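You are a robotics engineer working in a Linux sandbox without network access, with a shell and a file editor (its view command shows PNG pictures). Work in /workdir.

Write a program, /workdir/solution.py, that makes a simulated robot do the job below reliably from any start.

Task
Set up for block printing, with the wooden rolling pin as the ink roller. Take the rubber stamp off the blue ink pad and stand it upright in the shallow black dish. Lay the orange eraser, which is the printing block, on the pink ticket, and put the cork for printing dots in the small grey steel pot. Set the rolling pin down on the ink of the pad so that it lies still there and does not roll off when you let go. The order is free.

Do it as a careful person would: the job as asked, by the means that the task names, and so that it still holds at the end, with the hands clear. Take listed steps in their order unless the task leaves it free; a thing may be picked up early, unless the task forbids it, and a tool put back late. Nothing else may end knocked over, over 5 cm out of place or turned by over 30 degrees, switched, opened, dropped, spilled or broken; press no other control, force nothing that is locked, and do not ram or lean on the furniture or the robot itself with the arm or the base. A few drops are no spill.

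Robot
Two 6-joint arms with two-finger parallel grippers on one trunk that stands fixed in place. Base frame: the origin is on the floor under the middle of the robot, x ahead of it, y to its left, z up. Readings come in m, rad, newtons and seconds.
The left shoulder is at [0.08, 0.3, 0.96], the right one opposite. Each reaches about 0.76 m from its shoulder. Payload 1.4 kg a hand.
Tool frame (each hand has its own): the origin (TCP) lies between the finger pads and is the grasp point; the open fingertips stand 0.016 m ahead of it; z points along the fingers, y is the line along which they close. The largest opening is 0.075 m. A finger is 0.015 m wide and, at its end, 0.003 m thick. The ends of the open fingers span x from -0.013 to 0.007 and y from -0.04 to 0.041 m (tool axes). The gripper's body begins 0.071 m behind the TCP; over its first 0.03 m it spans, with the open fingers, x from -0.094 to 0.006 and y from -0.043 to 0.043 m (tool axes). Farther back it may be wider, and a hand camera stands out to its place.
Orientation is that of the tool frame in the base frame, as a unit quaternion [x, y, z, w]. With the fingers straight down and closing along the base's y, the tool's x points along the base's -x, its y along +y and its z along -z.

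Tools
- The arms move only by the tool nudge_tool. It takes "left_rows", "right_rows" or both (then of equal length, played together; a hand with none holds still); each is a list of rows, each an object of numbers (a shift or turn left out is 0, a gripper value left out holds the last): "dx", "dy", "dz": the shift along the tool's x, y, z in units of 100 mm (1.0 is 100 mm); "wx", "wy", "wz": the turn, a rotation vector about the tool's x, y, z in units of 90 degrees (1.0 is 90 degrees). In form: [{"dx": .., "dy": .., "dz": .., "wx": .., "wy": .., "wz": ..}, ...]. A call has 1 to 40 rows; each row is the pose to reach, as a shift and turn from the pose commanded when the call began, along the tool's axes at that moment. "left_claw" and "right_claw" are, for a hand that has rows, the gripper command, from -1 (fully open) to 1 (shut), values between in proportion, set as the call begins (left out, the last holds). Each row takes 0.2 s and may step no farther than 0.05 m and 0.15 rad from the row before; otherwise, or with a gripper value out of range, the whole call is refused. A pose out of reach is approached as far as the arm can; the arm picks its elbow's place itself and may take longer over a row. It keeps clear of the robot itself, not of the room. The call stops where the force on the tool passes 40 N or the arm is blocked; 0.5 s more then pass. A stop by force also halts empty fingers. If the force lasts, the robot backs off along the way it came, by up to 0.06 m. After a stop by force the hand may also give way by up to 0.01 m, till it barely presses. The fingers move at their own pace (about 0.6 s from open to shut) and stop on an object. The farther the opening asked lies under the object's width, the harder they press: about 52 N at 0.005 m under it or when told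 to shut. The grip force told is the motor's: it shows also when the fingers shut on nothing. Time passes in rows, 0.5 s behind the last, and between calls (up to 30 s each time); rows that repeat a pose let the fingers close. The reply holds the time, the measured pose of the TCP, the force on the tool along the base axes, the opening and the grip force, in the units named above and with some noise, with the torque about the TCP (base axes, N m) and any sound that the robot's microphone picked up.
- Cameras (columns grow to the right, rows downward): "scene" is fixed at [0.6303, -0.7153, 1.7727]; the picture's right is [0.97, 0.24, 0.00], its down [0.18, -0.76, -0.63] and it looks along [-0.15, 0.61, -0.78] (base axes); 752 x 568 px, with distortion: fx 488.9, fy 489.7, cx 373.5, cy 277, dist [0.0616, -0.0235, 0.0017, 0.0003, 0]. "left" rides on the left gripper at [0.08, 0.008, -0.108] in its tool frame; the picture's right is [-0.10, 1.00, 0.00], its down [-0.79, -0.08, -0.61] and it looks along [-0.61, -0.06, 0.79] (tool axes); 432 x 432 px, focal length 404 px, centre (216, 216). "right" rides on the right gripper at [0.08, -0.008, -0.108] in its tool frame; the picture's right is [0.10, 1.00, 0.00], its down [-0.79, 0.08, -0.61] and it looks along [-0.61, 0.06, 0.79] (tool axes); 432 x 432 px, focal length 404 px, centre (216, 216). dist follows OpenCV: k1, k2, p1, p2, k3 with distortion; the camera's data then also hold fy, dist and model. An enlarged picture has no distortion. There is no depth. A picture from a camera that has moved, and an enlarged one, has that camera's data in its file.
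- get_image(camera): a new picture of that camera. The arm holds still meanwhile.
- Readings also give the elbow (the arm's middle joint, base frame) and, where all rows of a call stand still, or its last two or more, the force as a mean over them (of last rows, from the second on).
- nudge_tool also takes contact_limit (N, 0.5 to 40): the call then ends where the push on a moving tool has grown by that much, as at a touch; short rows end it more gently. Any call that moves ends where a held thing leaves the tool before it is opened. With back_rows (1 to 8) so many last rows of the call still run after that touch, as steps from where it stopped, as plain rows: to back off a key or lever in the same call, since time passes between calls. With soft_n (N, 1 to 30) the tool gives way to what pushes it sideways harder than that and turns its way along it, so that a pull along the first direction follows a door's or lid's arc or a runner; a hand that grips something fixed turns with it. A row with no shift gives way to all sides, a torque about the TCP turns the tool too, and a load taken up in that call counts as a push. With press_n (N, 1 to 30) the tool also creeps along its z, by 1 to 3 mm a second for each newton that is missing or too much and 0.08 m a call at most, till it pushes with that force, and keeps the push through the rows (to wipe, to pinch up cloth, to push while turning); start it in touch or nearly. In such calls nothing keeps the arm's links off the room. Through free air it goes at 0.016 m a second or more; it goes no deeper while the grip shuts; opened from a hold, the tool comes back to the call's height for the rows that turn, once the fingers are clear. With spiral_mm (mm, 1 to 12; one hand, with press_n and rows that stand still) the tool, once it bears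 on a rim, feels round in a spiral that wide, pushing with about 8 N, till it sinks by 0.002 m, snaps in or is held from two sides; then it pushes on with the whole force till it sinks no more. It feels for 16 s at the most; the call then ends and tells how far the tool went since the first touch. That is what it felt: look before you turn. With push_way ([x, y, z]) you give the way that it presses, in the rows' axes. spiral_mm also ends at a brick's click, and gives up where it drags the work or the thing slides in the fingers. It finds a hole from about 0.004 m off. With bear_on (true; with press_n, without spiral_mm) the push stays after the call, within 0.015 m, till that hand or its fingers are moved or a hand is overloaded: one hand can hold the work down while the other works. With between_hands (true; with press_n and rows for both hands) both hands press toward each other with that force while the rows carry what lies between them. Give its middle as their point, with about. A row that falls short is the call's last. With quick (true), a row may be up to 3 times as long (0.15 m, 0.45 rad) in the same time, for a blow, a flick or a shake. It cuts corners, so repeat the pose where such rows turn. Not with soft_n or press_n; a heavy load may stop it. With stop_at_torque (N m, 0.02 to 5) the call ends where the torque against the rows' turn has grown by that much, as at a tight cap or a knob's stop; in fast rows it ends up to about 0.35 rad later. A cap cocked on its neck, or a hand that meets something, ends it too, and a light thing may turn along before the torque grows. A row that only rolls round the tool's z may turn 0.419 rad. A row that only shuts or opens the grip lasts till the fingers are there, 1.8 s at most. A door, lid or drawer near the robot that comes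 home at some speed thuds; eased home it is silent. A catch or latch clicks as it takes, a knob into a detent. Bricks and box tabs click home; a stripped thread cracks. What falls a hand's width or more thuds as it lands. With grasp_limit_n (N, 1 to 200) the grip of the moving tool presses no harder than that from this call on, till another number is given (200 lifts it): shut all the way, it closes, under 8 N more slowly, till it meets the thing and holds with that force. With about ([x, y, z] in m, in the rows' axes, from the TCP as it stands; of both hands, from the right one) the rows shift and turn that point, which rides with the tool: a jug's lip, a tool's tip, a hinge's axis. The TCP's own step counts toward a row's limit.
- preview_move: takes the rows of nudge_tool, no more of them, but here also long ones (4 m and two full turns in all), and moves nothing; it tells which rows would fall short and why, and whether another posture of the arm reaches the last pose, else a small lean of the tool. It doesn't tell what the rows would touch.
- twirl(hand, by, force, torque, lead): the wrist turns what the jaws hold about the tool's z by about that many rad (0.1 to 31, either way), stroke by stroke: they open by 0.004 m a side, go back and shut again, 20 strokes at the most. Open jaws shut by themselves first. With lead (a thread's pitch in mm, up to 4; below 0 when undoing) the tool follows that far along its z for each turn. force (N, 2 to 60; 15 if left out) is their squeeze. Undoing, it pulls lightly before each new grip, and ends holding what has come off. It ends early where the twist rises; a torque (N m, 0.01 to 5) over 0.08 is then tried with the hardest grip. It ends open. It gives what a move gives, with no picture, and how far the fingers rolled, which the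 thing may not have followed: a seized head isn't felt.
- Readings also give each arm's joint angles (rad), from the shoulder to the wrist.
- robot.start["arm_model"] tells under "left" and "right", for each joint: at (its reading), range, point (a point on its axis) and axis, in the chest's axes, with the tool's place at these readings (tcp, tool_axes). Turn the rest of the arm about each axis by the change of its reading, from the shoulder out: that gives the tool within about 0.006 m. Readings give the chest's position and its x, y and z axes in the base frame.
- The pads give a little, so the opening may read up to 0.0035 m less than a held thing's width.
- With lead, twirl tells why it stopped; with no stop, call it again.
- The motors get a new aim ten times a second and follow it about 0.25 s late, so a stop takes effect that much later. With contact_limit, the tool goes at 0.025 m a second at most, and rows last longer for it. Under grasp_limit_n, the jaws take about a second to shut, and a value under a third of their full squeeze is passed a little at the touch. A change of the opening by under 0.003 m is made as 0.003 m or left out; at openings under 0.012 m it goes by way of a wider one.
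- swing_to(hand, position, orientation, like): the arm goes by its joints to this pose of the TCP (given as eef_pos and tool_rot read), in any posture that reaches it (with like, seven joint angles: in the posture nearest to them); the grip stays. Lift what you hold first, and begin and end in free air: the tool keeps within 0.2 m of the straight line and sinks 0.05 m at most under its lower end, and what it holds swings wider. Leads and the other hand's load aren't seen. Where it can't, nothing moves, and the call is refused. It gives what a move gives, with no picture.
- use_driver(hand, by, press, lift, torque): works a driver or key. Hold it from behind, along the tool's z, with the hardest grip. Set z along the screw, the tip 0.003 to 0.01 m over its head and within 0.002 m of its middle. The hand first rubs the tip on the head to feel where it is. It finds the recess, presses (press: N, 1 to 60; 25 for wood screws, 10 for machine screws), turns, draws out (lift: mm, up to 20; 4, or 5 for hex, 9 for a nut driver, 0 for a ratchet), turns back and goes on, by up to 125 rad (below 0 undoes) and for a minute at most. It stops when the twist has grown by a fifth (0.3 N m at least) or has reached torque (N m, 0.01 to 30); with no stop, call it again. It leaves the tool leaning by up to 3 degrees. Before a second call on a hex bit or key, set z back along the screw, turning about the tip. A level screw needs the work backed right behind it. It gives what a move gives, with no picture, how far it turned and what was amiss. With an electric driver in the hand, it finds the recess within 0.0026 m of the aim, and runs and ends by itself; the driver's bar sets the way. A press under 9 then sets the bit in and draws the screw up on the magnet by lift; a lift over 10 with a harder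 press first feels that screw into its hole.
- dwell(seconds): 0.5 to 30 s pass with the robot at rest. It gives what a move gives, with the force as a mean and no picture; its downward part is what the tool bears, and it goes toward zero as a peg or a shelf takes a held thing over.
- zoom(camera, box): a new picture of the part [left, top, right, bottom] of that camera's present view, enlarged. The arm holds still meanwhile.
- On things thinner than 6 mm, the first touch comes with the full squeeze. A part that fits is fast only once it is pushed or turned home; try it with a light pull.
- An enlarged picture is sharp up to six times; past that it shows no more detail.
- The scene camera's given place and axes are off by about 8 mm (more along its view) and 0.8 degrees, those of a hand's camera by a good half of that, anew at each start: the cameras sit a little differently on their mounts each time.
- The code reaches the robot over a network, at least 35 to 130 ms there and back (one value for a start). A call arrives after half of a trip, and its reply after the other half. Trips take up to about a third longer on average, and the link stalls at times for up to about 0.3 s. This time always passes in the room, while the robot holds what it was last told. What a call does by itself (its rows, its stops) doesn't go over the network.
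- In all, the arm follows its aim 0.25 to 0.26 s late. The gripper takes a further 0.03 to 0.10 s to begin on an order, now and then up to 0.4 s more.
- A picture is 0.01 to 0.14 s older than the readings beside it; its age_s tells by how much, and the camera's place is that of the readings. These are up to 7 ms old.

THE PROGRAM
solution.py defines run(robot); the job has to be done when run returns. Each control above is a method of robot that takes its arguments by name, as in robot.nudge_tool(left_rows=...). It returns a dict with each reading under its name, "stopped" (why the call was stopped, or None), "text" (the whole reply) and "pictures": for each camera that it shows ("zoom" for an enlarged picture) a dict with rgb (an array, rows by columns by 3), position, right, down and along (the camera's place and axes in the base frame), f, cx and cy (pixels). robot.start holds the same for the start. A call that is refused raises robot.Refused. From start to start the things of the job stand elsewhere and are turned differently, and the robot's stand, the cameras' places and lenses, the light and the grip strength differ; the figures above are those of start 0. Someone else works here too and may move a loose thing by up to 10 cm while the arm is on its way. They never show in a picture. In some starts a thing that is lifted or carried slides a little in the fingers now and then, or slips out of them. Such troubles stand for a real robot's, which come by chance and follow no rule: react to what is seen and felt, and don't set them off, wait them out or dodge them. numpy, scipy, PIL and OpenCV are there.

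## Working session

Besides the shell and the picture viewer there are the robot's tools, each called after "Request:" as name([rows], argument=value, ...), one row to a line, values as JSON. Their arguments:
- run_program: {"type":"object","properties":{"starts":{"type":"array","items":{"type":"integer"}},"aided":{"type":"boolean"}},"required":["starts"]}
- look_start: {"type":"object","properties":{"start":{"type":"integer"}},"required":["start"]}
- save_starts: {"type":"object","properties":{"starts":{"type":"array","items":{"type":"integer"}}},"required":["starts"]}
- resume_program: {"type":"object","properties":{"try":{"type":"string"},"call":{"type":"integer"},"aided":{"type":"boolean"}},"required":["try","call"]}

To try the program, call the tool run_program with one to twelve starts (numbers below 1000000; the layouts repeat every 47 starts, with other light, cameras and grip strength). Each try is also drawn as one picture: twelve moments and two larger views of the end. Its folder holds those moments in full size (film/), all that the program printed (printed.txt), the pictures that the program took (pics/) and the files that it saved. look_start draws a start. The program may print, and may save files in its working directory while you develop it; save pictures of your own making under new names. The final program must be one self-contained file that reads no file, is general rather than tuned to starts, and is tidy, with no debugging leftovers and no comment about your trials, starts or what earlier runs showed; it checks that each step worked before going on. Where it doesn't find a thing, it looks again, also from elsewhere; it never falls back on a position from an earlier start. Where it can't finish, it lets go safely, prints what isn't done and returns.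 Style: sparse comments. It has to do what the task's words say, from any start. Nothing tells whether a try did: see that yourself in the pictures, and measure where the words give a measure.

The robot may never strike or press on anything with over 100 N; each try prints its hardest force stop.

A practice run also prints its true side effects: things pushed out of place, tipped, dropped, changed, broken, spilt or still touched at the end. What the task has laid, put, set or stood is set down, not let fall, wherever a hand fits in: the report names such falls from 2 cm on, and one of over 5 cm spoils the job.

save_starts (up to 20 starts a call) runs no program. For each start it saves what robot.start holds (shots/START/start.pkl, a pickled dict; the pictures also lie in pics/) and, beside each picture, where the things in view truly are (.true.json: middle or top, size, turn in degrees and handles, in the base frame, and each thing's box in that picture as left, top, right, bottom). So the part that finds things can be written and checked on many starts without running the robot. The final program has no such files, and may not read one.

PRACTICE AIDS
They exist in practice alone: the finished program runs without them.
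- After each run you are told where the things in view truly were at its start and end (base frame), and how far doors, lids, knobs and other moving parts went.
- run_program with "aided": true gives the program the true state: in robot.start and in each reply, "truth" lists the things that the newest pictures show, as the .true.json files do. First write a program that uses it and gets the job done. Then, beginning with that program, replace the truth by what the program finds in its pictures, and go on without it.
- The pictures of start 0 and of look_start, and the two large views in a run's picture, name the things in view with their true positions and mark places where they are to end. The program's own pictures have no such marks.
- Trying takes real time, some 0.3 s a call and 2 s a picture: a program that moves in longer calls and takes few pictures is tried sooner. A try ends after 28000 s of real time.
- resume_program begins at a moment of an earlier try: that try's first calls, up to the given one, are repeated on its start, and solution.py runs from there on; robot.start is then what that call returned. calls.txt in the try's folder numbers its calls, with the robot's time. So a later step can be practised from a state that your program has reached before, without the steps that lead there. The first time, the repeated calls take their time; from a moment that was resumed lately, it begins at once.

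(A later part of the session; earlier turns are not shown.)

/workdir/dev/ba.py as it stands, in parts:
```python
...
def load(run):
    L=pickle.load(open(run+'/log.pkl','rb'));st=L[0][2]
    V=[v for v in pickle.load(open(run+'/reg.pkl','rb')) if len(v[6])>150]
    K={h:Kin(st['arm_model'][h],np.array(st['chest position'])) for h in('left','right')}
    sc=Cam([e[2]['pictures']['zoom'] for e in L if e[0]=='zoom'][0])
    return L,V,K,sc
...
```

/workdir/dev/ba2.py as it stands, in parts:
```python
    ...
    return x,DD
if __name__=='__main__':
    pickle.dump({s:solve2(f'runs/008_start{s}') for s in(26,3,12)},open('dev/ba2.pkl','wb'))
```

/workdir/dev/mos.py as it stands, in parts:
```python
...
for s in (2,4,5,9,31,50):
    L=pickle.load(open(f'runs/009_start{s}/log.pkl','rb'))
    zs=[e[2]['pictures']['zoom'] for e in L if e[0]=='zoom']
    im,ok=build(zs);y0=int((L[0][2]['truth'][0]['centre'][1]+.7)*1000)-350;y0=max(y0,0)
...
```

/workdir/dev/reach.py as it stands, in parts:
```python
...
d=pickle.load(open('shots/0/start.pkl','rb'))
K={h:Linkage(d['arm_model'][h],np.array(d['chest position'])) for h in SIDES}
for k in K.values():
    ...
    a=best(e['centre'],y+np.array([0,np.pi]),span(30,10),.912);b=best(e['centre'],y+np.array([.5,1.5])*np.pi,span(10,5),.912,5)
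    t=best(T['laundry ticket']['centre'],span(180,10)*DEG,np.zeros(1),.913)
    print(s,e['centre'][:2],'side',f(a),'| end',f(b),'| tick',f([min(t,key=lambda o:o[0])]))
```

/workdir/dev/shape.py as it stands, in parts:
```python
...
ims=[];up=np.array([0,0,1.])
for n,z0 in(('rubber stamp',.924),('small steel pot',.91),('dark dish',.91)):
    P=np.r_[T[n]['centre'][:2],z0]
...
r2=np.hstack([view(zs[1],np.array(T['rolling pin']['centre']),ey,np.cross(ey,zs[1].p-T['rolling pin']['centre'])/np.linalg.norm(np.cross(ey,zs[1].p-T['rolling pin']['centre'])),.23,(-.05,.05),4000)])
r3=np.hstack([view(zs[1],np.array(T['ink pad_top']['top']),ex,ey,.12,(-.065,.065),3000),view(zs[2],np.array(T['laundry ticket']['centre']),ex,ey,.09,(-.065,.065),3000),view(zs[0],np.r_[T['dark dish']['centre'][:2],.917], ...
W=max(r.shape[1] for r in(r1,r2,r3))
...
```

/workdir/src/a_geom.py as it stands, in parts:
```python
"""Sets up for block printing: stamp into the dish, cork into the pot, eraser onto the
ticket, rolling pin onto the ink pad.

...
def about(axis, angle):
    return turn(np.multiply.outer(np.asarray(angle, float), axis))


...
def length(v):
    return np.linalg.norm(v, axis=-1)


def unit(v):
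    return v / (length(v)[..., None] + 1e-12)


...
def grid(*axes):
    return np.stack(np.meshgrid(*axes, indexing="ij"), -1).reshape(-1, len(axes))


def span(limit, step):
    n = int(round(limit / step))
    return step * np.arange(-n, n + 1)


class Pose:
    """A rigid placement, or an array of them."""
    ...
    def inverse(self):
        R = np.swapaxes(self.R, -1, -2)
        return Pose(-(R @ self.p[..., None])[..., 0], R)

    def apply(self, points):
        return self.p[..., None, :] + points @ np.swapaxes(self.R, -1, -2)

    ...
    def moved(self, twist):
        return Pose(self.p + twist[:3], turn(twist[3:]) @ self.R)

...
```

View /workdir/dev/s.png

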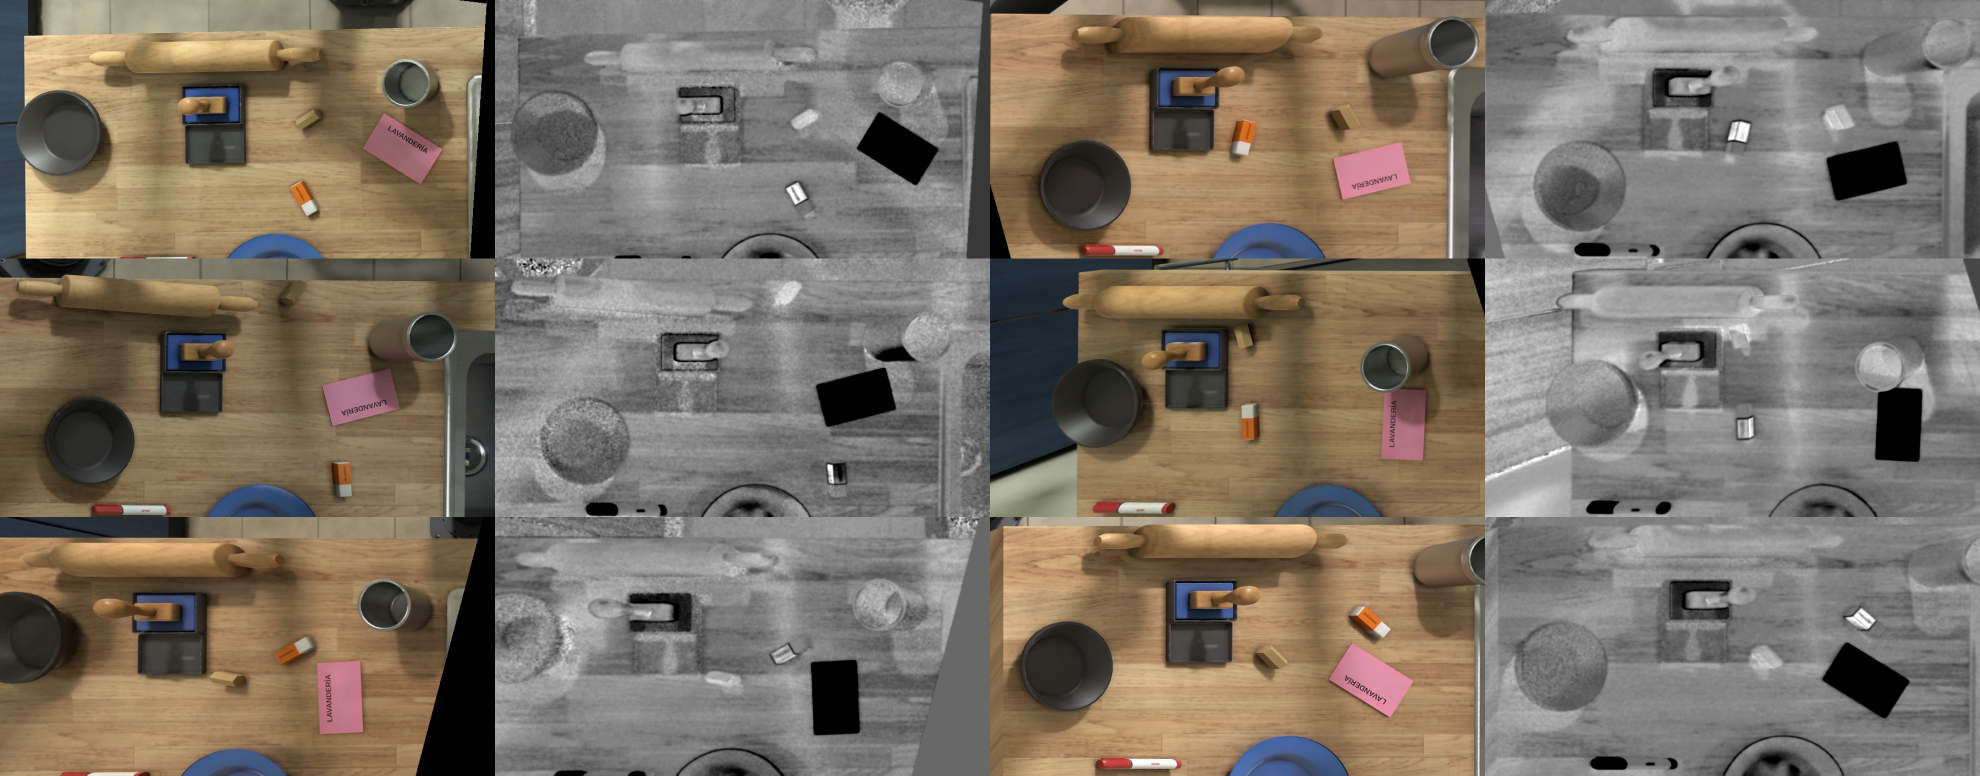

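```bash
cd /workdir; cat > src/b_shapes.py <<'E'
class Prism:
    """A convex (y, z) polygon drawn out along x."""

    def __init__(self, polygon, half, step):
        a = np.array(polygon, float)
        d = np.roll(a, -1, 0) - a
        sides = np.c_[np.zeros(len(a)), unit(d[:, ::-1] * [1, -1])]
        self.normals = np.vstack([sides, EX, -EX])
        self.levels = np.r_[(sides[:, 1:] * a).sum(1), half, half]
        rows = []
        for i, corner in enumerate(a):
            edges = [(np.r_[-half, corner], 2 * half * EX, sides[i - 1])]
            edges += [(np.r_[s * half, corner], np.r_[0, d[i]], s * EX) for s in (-1, 1)]
            for start, run, face in edges:
                n = max(1, int(length(run) / step))
                rows += [(start + run * (k + 0.5) / n, unit(run), sides[i], face) for k in range(n)]
        self.points, self.tangents, self.first, self.second = map(np.array, zip(*rows))
        self.skin = np.vstack([self.points] + [np.c_[np.full(len(a), x), a] for x in (-half, half)])

    def distance(self, points):
        return (points @ self.normals.T - self.levels).max(-1)

    def outline(self, eye):
        ray = unit(eye[..., None, :] - self.points)
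        a, b = (ray * self.first).sum(-1), (ray * self.second).sum(-1)
        weight = (np.maximum(a, b) > 0.03) * np.where(np.minimum(a, b) < 0.1, 1.0, 0.4)
        return np.broadcast_to(self.points, ray.shape), np.cross(ray, self.tangents), weight


def box(half_x, y0, y1, z0, z1, step):
    return Prism([(y0, z0), (y1, z0), (y1, z1), (y0, z1)], half_x, step)


class Lathe:
    """A (radius, height) profile in mm, turned about an axis."""

    CELL, MARGIN = 0.0005, 0.06

    def __init__(self, profile, axis, step, flanks, rings):
        profile = np.array(profile) / 1000
        self.axis, self.u, self.v = axis, EY, np.cross(axis, EY)
        self.low = profile[:, 1].min() - self.MARGIN
        cells = (profile - [0, self.low]) / self.CELL
        size = (cells.max(0) + self.MARGIN / self.CELL).astype(int)
        solid = cv2.fillPoly(np.zeros(size[::-1], np.uint8), [np.round(cells).astype(np.int32)], 1)
        depth = lambda m: cv2.distanceTransform(m, cv2.DIST_L2, cv2.DIST_MASK_PRECISE)
        self.table = (depth(1 - solid) - np.maximum(depth(solid) - 1, 0)) * self.CELL
        rows = []
        for i in flanks:
            run = profile[i + 1] - profile[i]
            n = max(1, int(length(run) / step))
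            rows += [np.r_[profile[i] + run * (k + 0.5) / n, unit(run[::-1] * [1, -1])] for k in range(n)]
        self.flank = np.array(rows).T
        rows = []
        for i in rings:
            n = max(6, int(2 * np.pi * profile[i, 0] / step))
            rows += [(*profile[i], 2 * np.pi * k / n) for k in range(n)]
        r, h, angle = np.array(rows).reshape(-1, 3).T
        self.ring, self.tangents = self.place(r, h, angle), self.place(1.0, 0.0, angle + np.pi / 2)
        r, h = np.vstack([profile, self.flank[:2].T]).T
        self.skin = self.place(r, h, np.arange(12)[:, None] * 30 * DEG).reshape(-1, 3)

    def place(self, r, h, angle):
        parts = r * np.cos(angle), r * np.sin(angle), h + 0 * angle
        return np.stack(parts, -1) @ np.array([self.u, self.v, self.axis])

    def distance(self, points):
        r, h = np.hypot(points @ self.u, points @ self.v), points @ self.axis - self.low
        rows, columns = self.table.shape
        return self.table[np.clip(h / self.CELL + 0.5, 0, rows - 1).astype(int),
                          np.minimum(r / self.CELL + 0.5, columns - 1).astype(int)]

    def outline(self, eye):
        r, h, nr, nh = self.flank
        a, b, c = ((eye @ e)[..., None] for e in (self.u, self.v, self.axis))
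        cosine = (nr * r + nh * (h - c)) / (nr * np.hypot(a, b) + 1e-9)
        angles = [np.arctan2(b, a) + s * np.arccos(np.clip(cosine, -1, 1)) for s in (-1, 1)]
        ray = unit(eye[..., None, :] - self.ring)
        points = [self.place(r, h, t) for t in angles] + [np.broadcast_to(self.ring, ray.shape)]
        normals = [self.place(nr, nh, t) for t in angles] + [np.cross(ray, self.tangents)]
        weights = [1.0 * (abs(cosine) < 1)] * 2 + [np.ones(ray.shape[:-1])]
        return np.concatenate(points, -2), np.concatenate(normals, -2), np.concatenate(weights, -1)


class Thing:
    """A known shape with its colours, its ways of resting and, once found, its pose."""

    def __init__(self, name, parts, paint, period, rests=None):
        self.name, self.parts, self.period = name, parts, period
        self.paint = [(colour, weight, np.array(points) / 1000) for colour, weight, points in paint]
        self.skin = np.vstack([part.skin for part in parts])
        self.radius = length(self.skin).max()
        self.rests = [Pose(-UP * (self.skin @ R.T)[:, 2].min(), R) for R in rests or [np.eye(3)]]
        self.pose = None

    def distance(self, points, pose=None):
        local = (pose or self.pose).local(points)
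        return np.minimum.reduce([part.distance(local) for part in self.parts])

    def outline(self, pose, eye):
        """Points on the edges seen from the eye, the edges' normals, and weights."""
        local = (pose.inverse() * Pose(eye)).p
        points, normals, weights = zip(*(part.outline(local) for part in self.parts))
        normals = np.concatenate(normals, -2) @ np.swapaxes(pose.R, -1, -2)
        return pose.apply(np.concatenate(points, -2)), normals, np.concatenate(weights, -1)


def circle(radius, z, count=8):
    angle = 2 * np.pi * np.arange(count) / count
    return np.c_[radius * np.cos(angle), radius * np.sin(angle), np.full(count, z)]


def make_things():
    knob = [(0, 20), (7.8, 20), (7, 31), (8.5, 39), (11.5, 47), (14.3, 55), (15.5, 62), (14.6, 68),
            (11.8, 73), (7, 76.8), (0, 78)]
    half_pin = [(0, 210), (8, 210), (12.8, 194), (12.8, 158), (9.5, 134), (9.5, 130), (24.5, 130), (27.5, 127)]
    pin = [(r, -h) for r, h in half_pin] + half_pin[::-1]
    dish = [(0, 0), (54, 0), (72, 27), (75, 28), (75, 31.5), (71, 32), (52, 7), (0, 7)]
    pot = [(0, 0), (34, 0), (37.5, 4), (38, 60), (40, 61), (40, 64), (35.3, 65), (35, 3), (0, 3)]
    hexagon = circle(0.011, 0, 6)[:, :2]
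    things = [
        Thing("ticket", [box(0.0635, -0.038, 0.038, 0, 0.0012, 0.01)],
              [("pink", 1, grid([-57, 0, 57], [-32, 0, 32], [1]))], np.pi),
        Thing("pad", [box(0.055, -0.036, 0.036, 0, 0.0155, 0.01), box(0.055, 0.037, 0.108, 0, 0.006, 0.01)],
              [("blue", 0.6, grid([-42, -20, 20, 42], [-23, 23], [14])),
               ("dark", 0.4, grid([-45, 0, 45], [55, 98], [3]))], 2 * np.pi),
        Thing("dish", [Lathe(dish, UP, 0.012, [1], [4])],
              [("dark", 1, np.vstack([circle(68, 30, 12), circle(35, 25)])),
               ("dark", -0.5, circle(100, 15, 12))], 0),
        Thing("pot", [Lathe(pot, UP, 0.007, [2], [5, 6])],
              [("grey", 1, np.vstack([circle(36, 65), circle(18, 65, 4)])),
               ("grey", -0.5, circle(52, 65))], 0),
        Thing("pin", [Lathe(pin, EX, 0.012, [1, 2, 3, 7, 11, 12, 13], [7, 8])],
              [("wood", 0.6, grid([-190, -110, -55, 0, 55, 110, 190], [0], [0])),
               ("tan", 0.4, grid([-100, -50, 0, 50, 100], [-15, 15], [0])),
               ("tan", -0.3, grid([-100, -50, 0, 50, 100], [-55, 55], [0]))], np.pi),
        Thing("stamp", [box(0.031, -0.016, 0.016, 0.002, 0.020, 0.006), Lathe(knob, UP, 0.003, range(1, 10), [])],
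              [("wood", 0.6, [(0, 0, 62), (0, 0, 35), (-22, 0, 18), (22, 0, 18)]),
               ("tan", 0.4, [(0, 0, 66), (0, 0, 50), (-22, 0, 18), (22, 0, 18)])], np.pi),
        Thing("eraser", [box(0.031, -0.011, 0.011, -0.006, 0.006, 0.004)],
              [("orange", 0.7, grid([-25, -12, 2], [-6, 6], [6])),
               ("grey", 0.3, grid([16, 25], [-6, 6], [6]))], 2 * np.pi),
        Thing("cork", [Prism(hexagon, 0.02, 0.004)],
              [("tan", 1, grid([-15, 0, 15], [-5, 5], [0])),
               ("tan", -0.6, np.vstack([grid([-12, 12], [-24, 24], [0]), grid([-33, 33], [0], [0])]))], np.pi,
              [np.eye(3), about(EX, 30 * DEG)]),
    ]
    return {thing.name: thing for thing in things}


E
cat > src/c_vision.py <<'E'
def blur(image, sigma):
    return cv2.GaussianBlur(image, (0, 0), sigma)


def ramp(value, start, end):
    return np.clip((value - start) / (end - start), 0, 1)


def sample(image, uv, how=cv2.INTER_LINEAR):
    flat = uv.reshape(-1, 2).astype(np.float32)
    padded = np.resize(flat, (len(flat) // 1024 + 1, 1024, 2))
    values = cv2.remap(image, padded, None, how).reshape(-1, *image.shape[2:])
    return values[:len(flat)].reshape(uv.shape[:-1] + image.shape[2:])


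def contrast(change):
    return np.sqrt(change ** 2 @ np.float32([1, 2.5, 2.5]))


class View:
    """A picture with its camera's pose, and a mask of the pixels that show the room."""

    def __init__(self, rgb, pose, focal, centre):
        self.rgb, self.pose, self.focal, self.centre = rgb, pose, focal, np.array(centre)
        self.mask = np.pad(np.ones(np.subtract(rgb.shape[:2], 6), np.uint8), 3)
        r, g, b = np.moveaxis(np.log(blur(rgb.astype(np.float32), 0.6) + 6), -1, 0)
        self.tones = np.dstack([(r + g + b) / 3, r - g, g - b])
        self.maps = {}

    @classmethod
    def of(cls, picture):
        axes = np.array([picture[key] for key in ("right", "down", "along")]).T
        pose = Pose(picture["position"], Rotation.from_matrix(axes).as_matrix())
        return cls(picture["rgb"], pose, picture["f"], (picture["cx"] - 0.5, picture["cy"] - 0.5))

    def project(self, points, pose=None):
        d = (pose or self.pose).local(points)
        return np.clip(self.centre + self.focal * d[..., :2] / np.maximum(d[..., 2:], 1e-3), -2e4, 2e4)

    def rays(self, uv):
        return np.concatenate([(uv - self.centre) / self.focal, np.ones_like(uv[..., :1])], -1)

    def shows(self, uv):
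        return sample(self.mask, uv, cv2.INTER_NEAREST) > 0

    def hide(self, points, margin, mask=None):
        mask = self.mask if mask is None else mask
        hull = cv2.convexHull(self.project(points).astype(np.int32))
        cv2.fillConvexPoly(mask, hull, 0)
        cv2.polylines(mask, [hull], True, 0, int(2 * margin))

    def across(self, normals):
        return unit((normals @ self.pose.R)[..., :2])

    def wood_tone(self):
        a, b = self.tones[::4, ::4, 1], self.tones[::4, ::4, 2]
        wood = (self.mask[::4, ::4] > 0) & (a > 0.05) & (a < 0.5) & (b > 0.15) & (b < 0.7)
        return np.median(self.tones[::4, ::4][wood], 0) if wood.any() else np.float32([4.7, 0.2, 0.32])

    def colour(self, name):
        """How well each pixel has the colour, judged against the counter's wood."""
        if name not in self.maps:
            light, a, b = np.moveaxis(blur(self.tones, 1.5) - self.wood_tone(), -1, 0)
            grey = ramp(a + b, -0.2, -0.33) * ramp(a + b, -1.0, -0.8) * ramp(a, 0.02, -0.05)
            wood = ramp(abs(a), 0.25, 0.15) * ramp(b, -0.2, -0.12) * ramp(b, 0.6, 0.45)
            self.maps.update(
                grey=grey, wood=wood, dark=grey * ramp(light, 0, -0.35),
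                tan=wood * ramp(b - np.maximum(1.2 * a, -0.03), 0, 0.16),
                pink=ramp(a, 0.02, 0.1) * ramp(b, -0.2, -0.35) * ramp(a, 0.7, 0.55),
                blue=ramp(a + b, -0.85, -1.1), orange=ramp(a, 0.18, 0.3) * ramp(b, 0.25, 0.45))
        return self.maps[name]

    def ridges(self):
        """Edge strength in eight directions, spread by a few pixels."""
        if "ridges" not in self.maps:
            dv, du = np.gradient(blur(self.tones, 1.0), axis=(0, 1))
            whole = np.hypot(contrast(du), contrast(dv))
            layers = []
            for angle in np.arange(8, dtype=np.float32) * np.pi / 8:
                part = contrast(du * np.cos(angle) + dv * np.sin(angle))
                strength = part ** 2 / (part ** 2 + 0.03 ** 2) * (part / (whole + 1e-6)) ** 6
                layers.append(cv2.dilate(blur(strength, 1.0), np.ones((5, 5))))
            self.maps["ridges"] = np.dstack(layers)
        return self.maps["ridges"]


def on_counter(pose, rays):
    d = rays @ pose.R.T
    return pose.p + d * (COUNTER - pose.p[2]) / np.minimum(d[..., 2:], -1e-3)


MAP_CELL, MAP_CORNER = 0.001, np.array([0.26, -0.72])
MAP_POINTS = np.dstack([*(MAP_CORNER[:, None, None] + MAP_CELL * np.mgrid[:720, :1440]), np.full((720, 1440), COUNTER)])


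def flatten(view):
    """The view laid onto the counter's plane, with the size of its pixels there."""
    uv = view.project(MAP_POINTS).astype(np.float32)
    coarseness = ((MAP_POINTS - view.pose.p) ** 2).sum(-1) / view.focal / (view.pose.p[2] - COUNTER)
    return (cv2.remap(view.rgb, uv, None, cv2.INTER_LINEAR),
            cv2.remap(view.mask, uv, None, cv2.INTER_NEAREST), coarseness)


def mosaic(tiles):
    """Joins scene pictures into the one that their camera would take straight down."""
    total, weights = 0, 1e-6
    for rgb, mask, coarseness in map(flatten, tiles):
        weight = np.minimum(cv2.distanceTransform(mask, cv2.DIST_L2, 3), 40) * (MAP_CELL / coarseness) ** 2
        total, weights = total + rgb * weight[..., None], weights + weight
    eye = tiles[0].pose.p
    pose = Pose(eye, np.array([EY, EX, -UP]).T)
    view = View((total / weights[..., None]).astype(np.uint8), pose, (eye[2] - COUNTER) / MAP_CELL,
                (eye[:2] - MAP_CORNER)[::-1] / MAP_CELL)
    view.mask = cv2.erode((weights > 1e-3).astype(np.uint8), np.ones((5, 5)))
    return view


def hidden(points, eye, solids):
    """Which points lie behind or in any of the (thing, pose) pairs."""
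    way = eye - points
    steps = np.r_[0.002:0.03:0.002, 0.03:0.2:0.005]
    path = points[:, None] + unit(way)[:, None] * np.minimum(steps, length(way)[:, None])[..., None]
    behind = np.zeros(len(points), bool)
    for thing, pose in solids:
        if length(path[::4, ::4] - pose.p).min() < thing.radius + 0.04:
            behind |= thing.distance(path, pose).min(1) < -0.0007
    return behind


def edge_profiles(view, uv, normal, pixel, reach, spread):
    """Edge quality (0 to 1) along each normal, in steps of `pixel` pixels."""
    along = normal[:, ::-1] * [1, -1]
    offsets = np.arange(-reach - 1, reach + 2)[:, None, None] * normal[:, None, None]
    offsets = offsets + np.linspace(-2, 2, 5)[:, None] * along[:, None, None]
    tones = sample(view.tones, uv[:, None, None] + pixel * offsets).mean(2)
    strength = contrast(tones[:, 2:] - tones[:, :-2]).astype(np.float32)
    peak = cv2.dilate(strength, np.ones((1, 5))) + 1e-6
    quality = peak ** 2 / (peak ** 2 + 0.075 ** 2) * (strength / peak) ** 2
    return cv2.dilate(quality, np.ones((1, 2 * spread + 1)))


def fit(thing, pose, views, freedoms, others=(), rounds=3):
    """Moves the pose within the freedoms (twists) to where the outline meets the pictures' edges.

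    Returns the pose, the mean edge quality and the share of the outline that was in sight.
    """
    freedoms = np.array(freedoms, float)
    lever = thing.radius * 0.8
    sizes = length(freedoms[:, :3]) + lever * length(freedoms[:, 3:])
    limit = 12000 ** (1 / len(sizes)) / 2
    score = seen = 0.0
    for left in range(rounds, 0, -1):
        cell = max(sizes.max() / limit, 0.0003)
        counts = np.maximum(np.round(sizes / cell), 1)
        trials = grid(*(span(1, 1 / n) for n in counts)).astype(np.float32)
        total, weight, whole = np.zeros(len(trials)), 0.0, 1e-9
        for view in views:
            points, normals, weights = thing.outline(pose, view.pose.p)
            keep = (weights > 0) & (points[:, 2] > COUNTER - 0.01) & ~hidden(points, view.pose.p, [(thing, pose)])
            whole += weights[keep].sum()
            keep &= view.shows(view.project(points)) & ~hidden(points, view.pose.p, others)
            if keep.sum() < 4:
                continue
            points, normal, weights = points[keep], view.across(normals[keep]), weights[keep]
            uv = view.project(points)
            scale = view.focal / length(pose.p - view.pose.p)
            pixel = max(1.0, scale * min(max(cell, 0.0004), 0.001))
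            moves = [view.project(points + 0.01 * (f[:3] + np.cross(f[3:], points - pose.p))) - uv for f in freedoms]
            shifts = trials @ np.float32((np.array(moves) * normal).sum(-1) * 100 / pixel)
            reach = int(abs(shifts).max()) + 2
            quality = edge_profiles(view, uv, normal, pixel, reach, int(0.6 * cell * scale / pixel))
            rows = np.broadcast_to(np.arange(len(uv), dtype=np.float32), shifts.shape)
            total += cv2.remap(quality, shifts + reach, np.ascontiguousarray(rows), cv2.INTER_LINEAR) @ weights
            weight += weights.sum()
        if weight == 0:
            return pose, 0.0, 0.0
        best = np.argmax(total / weight - 0.01 * (trials ** 2).sum(1))
        pose, score, seen = pose.moved(trials[best] @ freedoms), total[best] / weight, weight / whole
        shrink = np.minimum(2.0 / counts, 0.7)
        freedoms, sizes = freedoms * shrink[:, None], sizes * shrink
    return pose, score, seen


def sliding(thing, shift, angle):
    twists = [np.r_[EX * shift, 0, 0, 0], np.r_[EY * shift, 0, 0, 0], np.r_[0, 0, 0, UP * angle]]
    return twists if thing.period else twists[:2]


def paint_score(thing, poses, view):
    score = 0
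    for colour, weight, points in thing.paint:
        uv = view.project(poses.apply(points))
        shown = view.shows(uv)
        score = score + weight * (sample(view.colour(colour), uv) * shown).sum(-1) / np.maximum(
            shown.sum(-1), 0.5 * len(points))
    return score


def search(thing, view, spots, rests, others, count=6):
    """The likeliest poses of the thing at any of the spots: (score, pose), best first."""
    colour, _, points = thing.paint[0]
    reach = length(points).max()
    near = cv2.blur(view.colour(colour), (int(reach / MAP_CELL),) * 2)
    spots = spots[sample(near, view.project(spots + UP * rests[0].apply(points)[:, 2].mean())) > 0.1]
    step = min(0.007 / thing.radius, 12 * DEG)
    found = []
    for rest in rests:
        for yaw in np.arange(0, thing.period or step, step) if len(spots) else []:
            turned = Pose(R=about(UP, yaw)) * rest
            poses = Pose(spots + turned.p, np.broadcast_to(turned.R, (len(spots), 3, 3)))
            paint = paint_score(thing, Pose(poses.p, turned.R), view)
            top = np.argsort(-paint)[:150]
            points, normals, weights = thing.outline(poses[top], view.pose.p)
            normal, (u, v) = view.across(normals), np.moveaxis(view.project(points).astype(int), -1, 0)
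            layer = np.round(np.arctan2(normal[..., 1], normal[..., 0]) * 8 / np.pi).astype(int) % 8
            ridges = view.ridges()
            edges = ridges[v.clip(0, ridges.shape[0] - 1), u.clip(0, ridges.shape[1] - 1), layer]
            scores = paint[top] + 1.5 * (edges * weights).sum(-1) / weights.sum(-1)
            found += [(scores[i], poses[top[i]]) for i in np.argsort(-scores)[:25]]
    results, tried = [], []
    for _, pose in sorted(found, key=lambda item: -item[0]):
        if len(tried) == count:
            break
        if any(length(pose.p - old.p) < 0.012 and np.trace(pose.R.T @ old.R) > 2.8 for old in tried):
            continue
        tried.append(pose)
        if any(other.distance(pose.apply(thing.skin), at).min() < -0.005 for other, at in others):
            continue
        pose, edges, seen = fit(thing, pose, [view], sliding(thing, 0.008, step), others)
        results.append(((paint_score(thing, pose, view) + 1.5 * edges) / 2.5 * ramp(seen, 0.15, 0.4), pose))
    return sorted(results, key=lambda item: -item[0])


E
cat > dev/tfind.py <<'E'
import pickle,json,sys,time,glob
exec(''.join(open(f'src/{n}.py').read() for n in('a_geom','b_shapes','c_vision')))
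np.set_printoptions(linewidth=200,suppress=True,precision=2)
NM={'ticket':'laundry ticket','pad':'ink pad_top','dish':'dark dish','pot':'small steel pot','pin':'rolling pin','stamp':'rubber stamp','eraser':'eraser','cork':'cork'}
def truth(T): return {t['name']+('_top' if 'top' in t else ''):t for t in T}
def draw(view,things,im=None):
    im=view.rgb[...,::-1].copy() if im is None else im
    for t in things:
        if t.pose is None: continue
        P,N,W=t.outline(t.pose,view.pose.p);k=(W>0)&~hidden(P,view.pose.p,[(t,t.pose)])
        for u in view.project(P[k]): cv2.circle(im,(int(round(u[0])),int(round(u[1]))),1,(0,255,0),-1)
    return im
if __name__=='__main__':
  ims=[]
  for run in sys.argv[1:]:
    L=pickle.load(open(run+'/log.pkl','rb'));T=truth(L[0][2]['truth']);t0=time.time()
    v=mosaic([View.of(e[2]['pictures']['zoom']) for e in L if e[0]=='zoom'])
    th=make_things();o=run[9:]+' '
    for n,t in th.items():
        spots=grid(np.arange(.36,.84,.005),np.arange(-.62,.62,.005),[COUNTER])
        if n=='stamp': spots=grid(span(.02,.004),span(.02,.004),[.014])+th['pad'].pose.p
        r=search(t,v,spots,t.rests,[(x,x.pose) for x in th.values() if x.pose])
        if not r: o+=f'{n} NONE | ';continue
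        t.pose=r[0][1];tr=T[NM[n]];e=(t.pose.p[:2]-tr.get('centre',tr.get('top'))[:2])*1e3
        sec=max([s for s,p in r if length(p.p-t.pose.p)>.025],default=0)
        o+=f'{n} {r[0][0]:.2f}/{sec:.2f} ({e[0]:.0f},{e[1]:.0f}) | '
    print(o,f'{time.time()-t0:.0f}s')
    y0=max(int((th['pad'].pose.p[1]+.72)*1000)-380,0);ims.append(draw(v,th.values())[80:540,y0:y0+930])
  ims=[cv2.resize(i,(930,460)) for i in ims[:6]]
  if len(ims)==6:cv2.imwrite('dev/s.png',np.hstack([np.vstack(ims[:3]),np.vstack(ims[3:])]))
E
python3 dev/tfind.py runs/009* runs/008*
```

```text
start13 ticket 0.80/0.54 (-3,-4) | pad 0.73/0.43 (-1,-12) | dish 0.73/0.00 (4,-13) | pot 0.66/0.50 (-5,-6) | pin 0.59/0.54 (-3,-10) | stamp 0.65/0.00 (-1,-14) | eraser 0.86/0.00 (0,-6) | cork 0.69/0.00 (-4,-9) |  4s
start2 ticket 0.87/0.58 (18,33) | pad 0.81/0.42 (23,39) | dish 0.82/0.00 (30,55) | pot 0.68/0.55 (18,28) | pin 0.72/0.60 (28,45) | stamp 0.66/0.00 (25,39) | eraser 0.78/0.61 (22,41) | cork 0.63/0.00 (22,38) |  4s
start31 ticket 0.86/0.62 (2,23) | pad 0.77/0.48 (-2,27) | dish 0.69/0.00 (-2,34) | pot 0.71/0.00 (2,26) | pin 0.72/0.54 (-2,31) | stamp 0.64/0.00 (-2,26) | eraser 0.76/0.45 (-4,28) | cork 0.63/0.60 (-2,29) |  4s
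start4 ticket 0.95/0.59 (9,-8) | pad 0.65/0.43 (13,-4) | dish 0.77/0.00 (2,-6) | pot 0.66/0.52 (13,-10) | pin 0.78/0.62 (8,-4) | stamp 0.65/0.00 (7,-7) | eraser 0.62/0.00 (7,-12) | cork 0.64/0.37 (10,-6) |  4s
start45 ticket 0.91/0.55 (-10,25) | pad 0.76/0.55 (-8,18) | dish 0.67/0.00 (-8,18) | pot 0.67/0.53 (-9,21) | pin 0.63/0.53 (-8,12) | stamp 0.66/0.00 (-9,18) | eraser 0.86/0.00 (-8,19) | cork 0.68/0.00 (-9,18) |  4s
start5 ticket 0.73/0.48 (11,-21) | pad 0.68/0.41 (12,-29) | dish 0.66/0.00 (14,-46) | pot 0.69/0.51 (12,-15) | pin 0.56/0.50 (11,-20) | stamp 0.60/0.00 (11,-32) | eraser 0.88/0.47 (11,-21) | cork 0.66/0.42 (13,-27) |  4s
start50 ticket 0.72/0.47 (-8,34) | pad 0.75/0.44 (-10,24) | dish 0.75/0.00 (-7,17) | pot 0.60/0.52 (-12,44) | pin 0.52/0.51 (-12,16) | stamp 0.68/0.00 (-10,28) | eraser 0.87/0.00 (-10,33) | cork 0.69/0.00 (-8,28) |  4s
start9 ticket 0.91/0.53 (3,-7) | pad 0.76/0.46 (1,-6) | dish 0.72/0.00 (0,-8) | pot 0.67/0.54 (5,-7) | pin 0.54/0.53 (0,-17) | stamp 0.66/0.00 (-0,-6) | eraser 0.75/0.53 (4,-10) | cork 0.62/0.43 (3,-9) |  4s
start12 ticket 0.88/0.59 (-13,18) | pad 0.74/0.44 (-19,26) | dish 0.85/0.00 (-21,39) | pot 0.66/0.53 (-9,21) | pin 0.74/0.62 (-14,33) | stamp 0.62/0.00 (-16,30) | eraser 0.80/0.43 (-17,26) | cork 0.65/0.53 (-14,25) |  4s
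start26 ticket 0.77/0.00 (18,7) | pad 0.69/0.00 (2,-1) | dish 0.71/0.53 (9,-7) | pot 0.67/0.00 (16,7) | pin 0.57/0.51 (11,6) | stamp 0.63/0.00 (13,-1) | eraser 0.85/0.00 (16,-2) | cork 0.60/0.00 (14,1) |  4s
start3 ticket 0.94/0.58 (20,-15) | pad 0.69/0.49 (15,-10) | dish 0.80/0.00 (12,-9) | pot 0.68/0.53 (24,-18) | pin 0.73/0.60 (19,-10) | stamp 0.67/0.51 (18,-9) | eraser 0.87/0.00 (22,-14) | cork 0.70/0.40 (18,-14) |  4s
```

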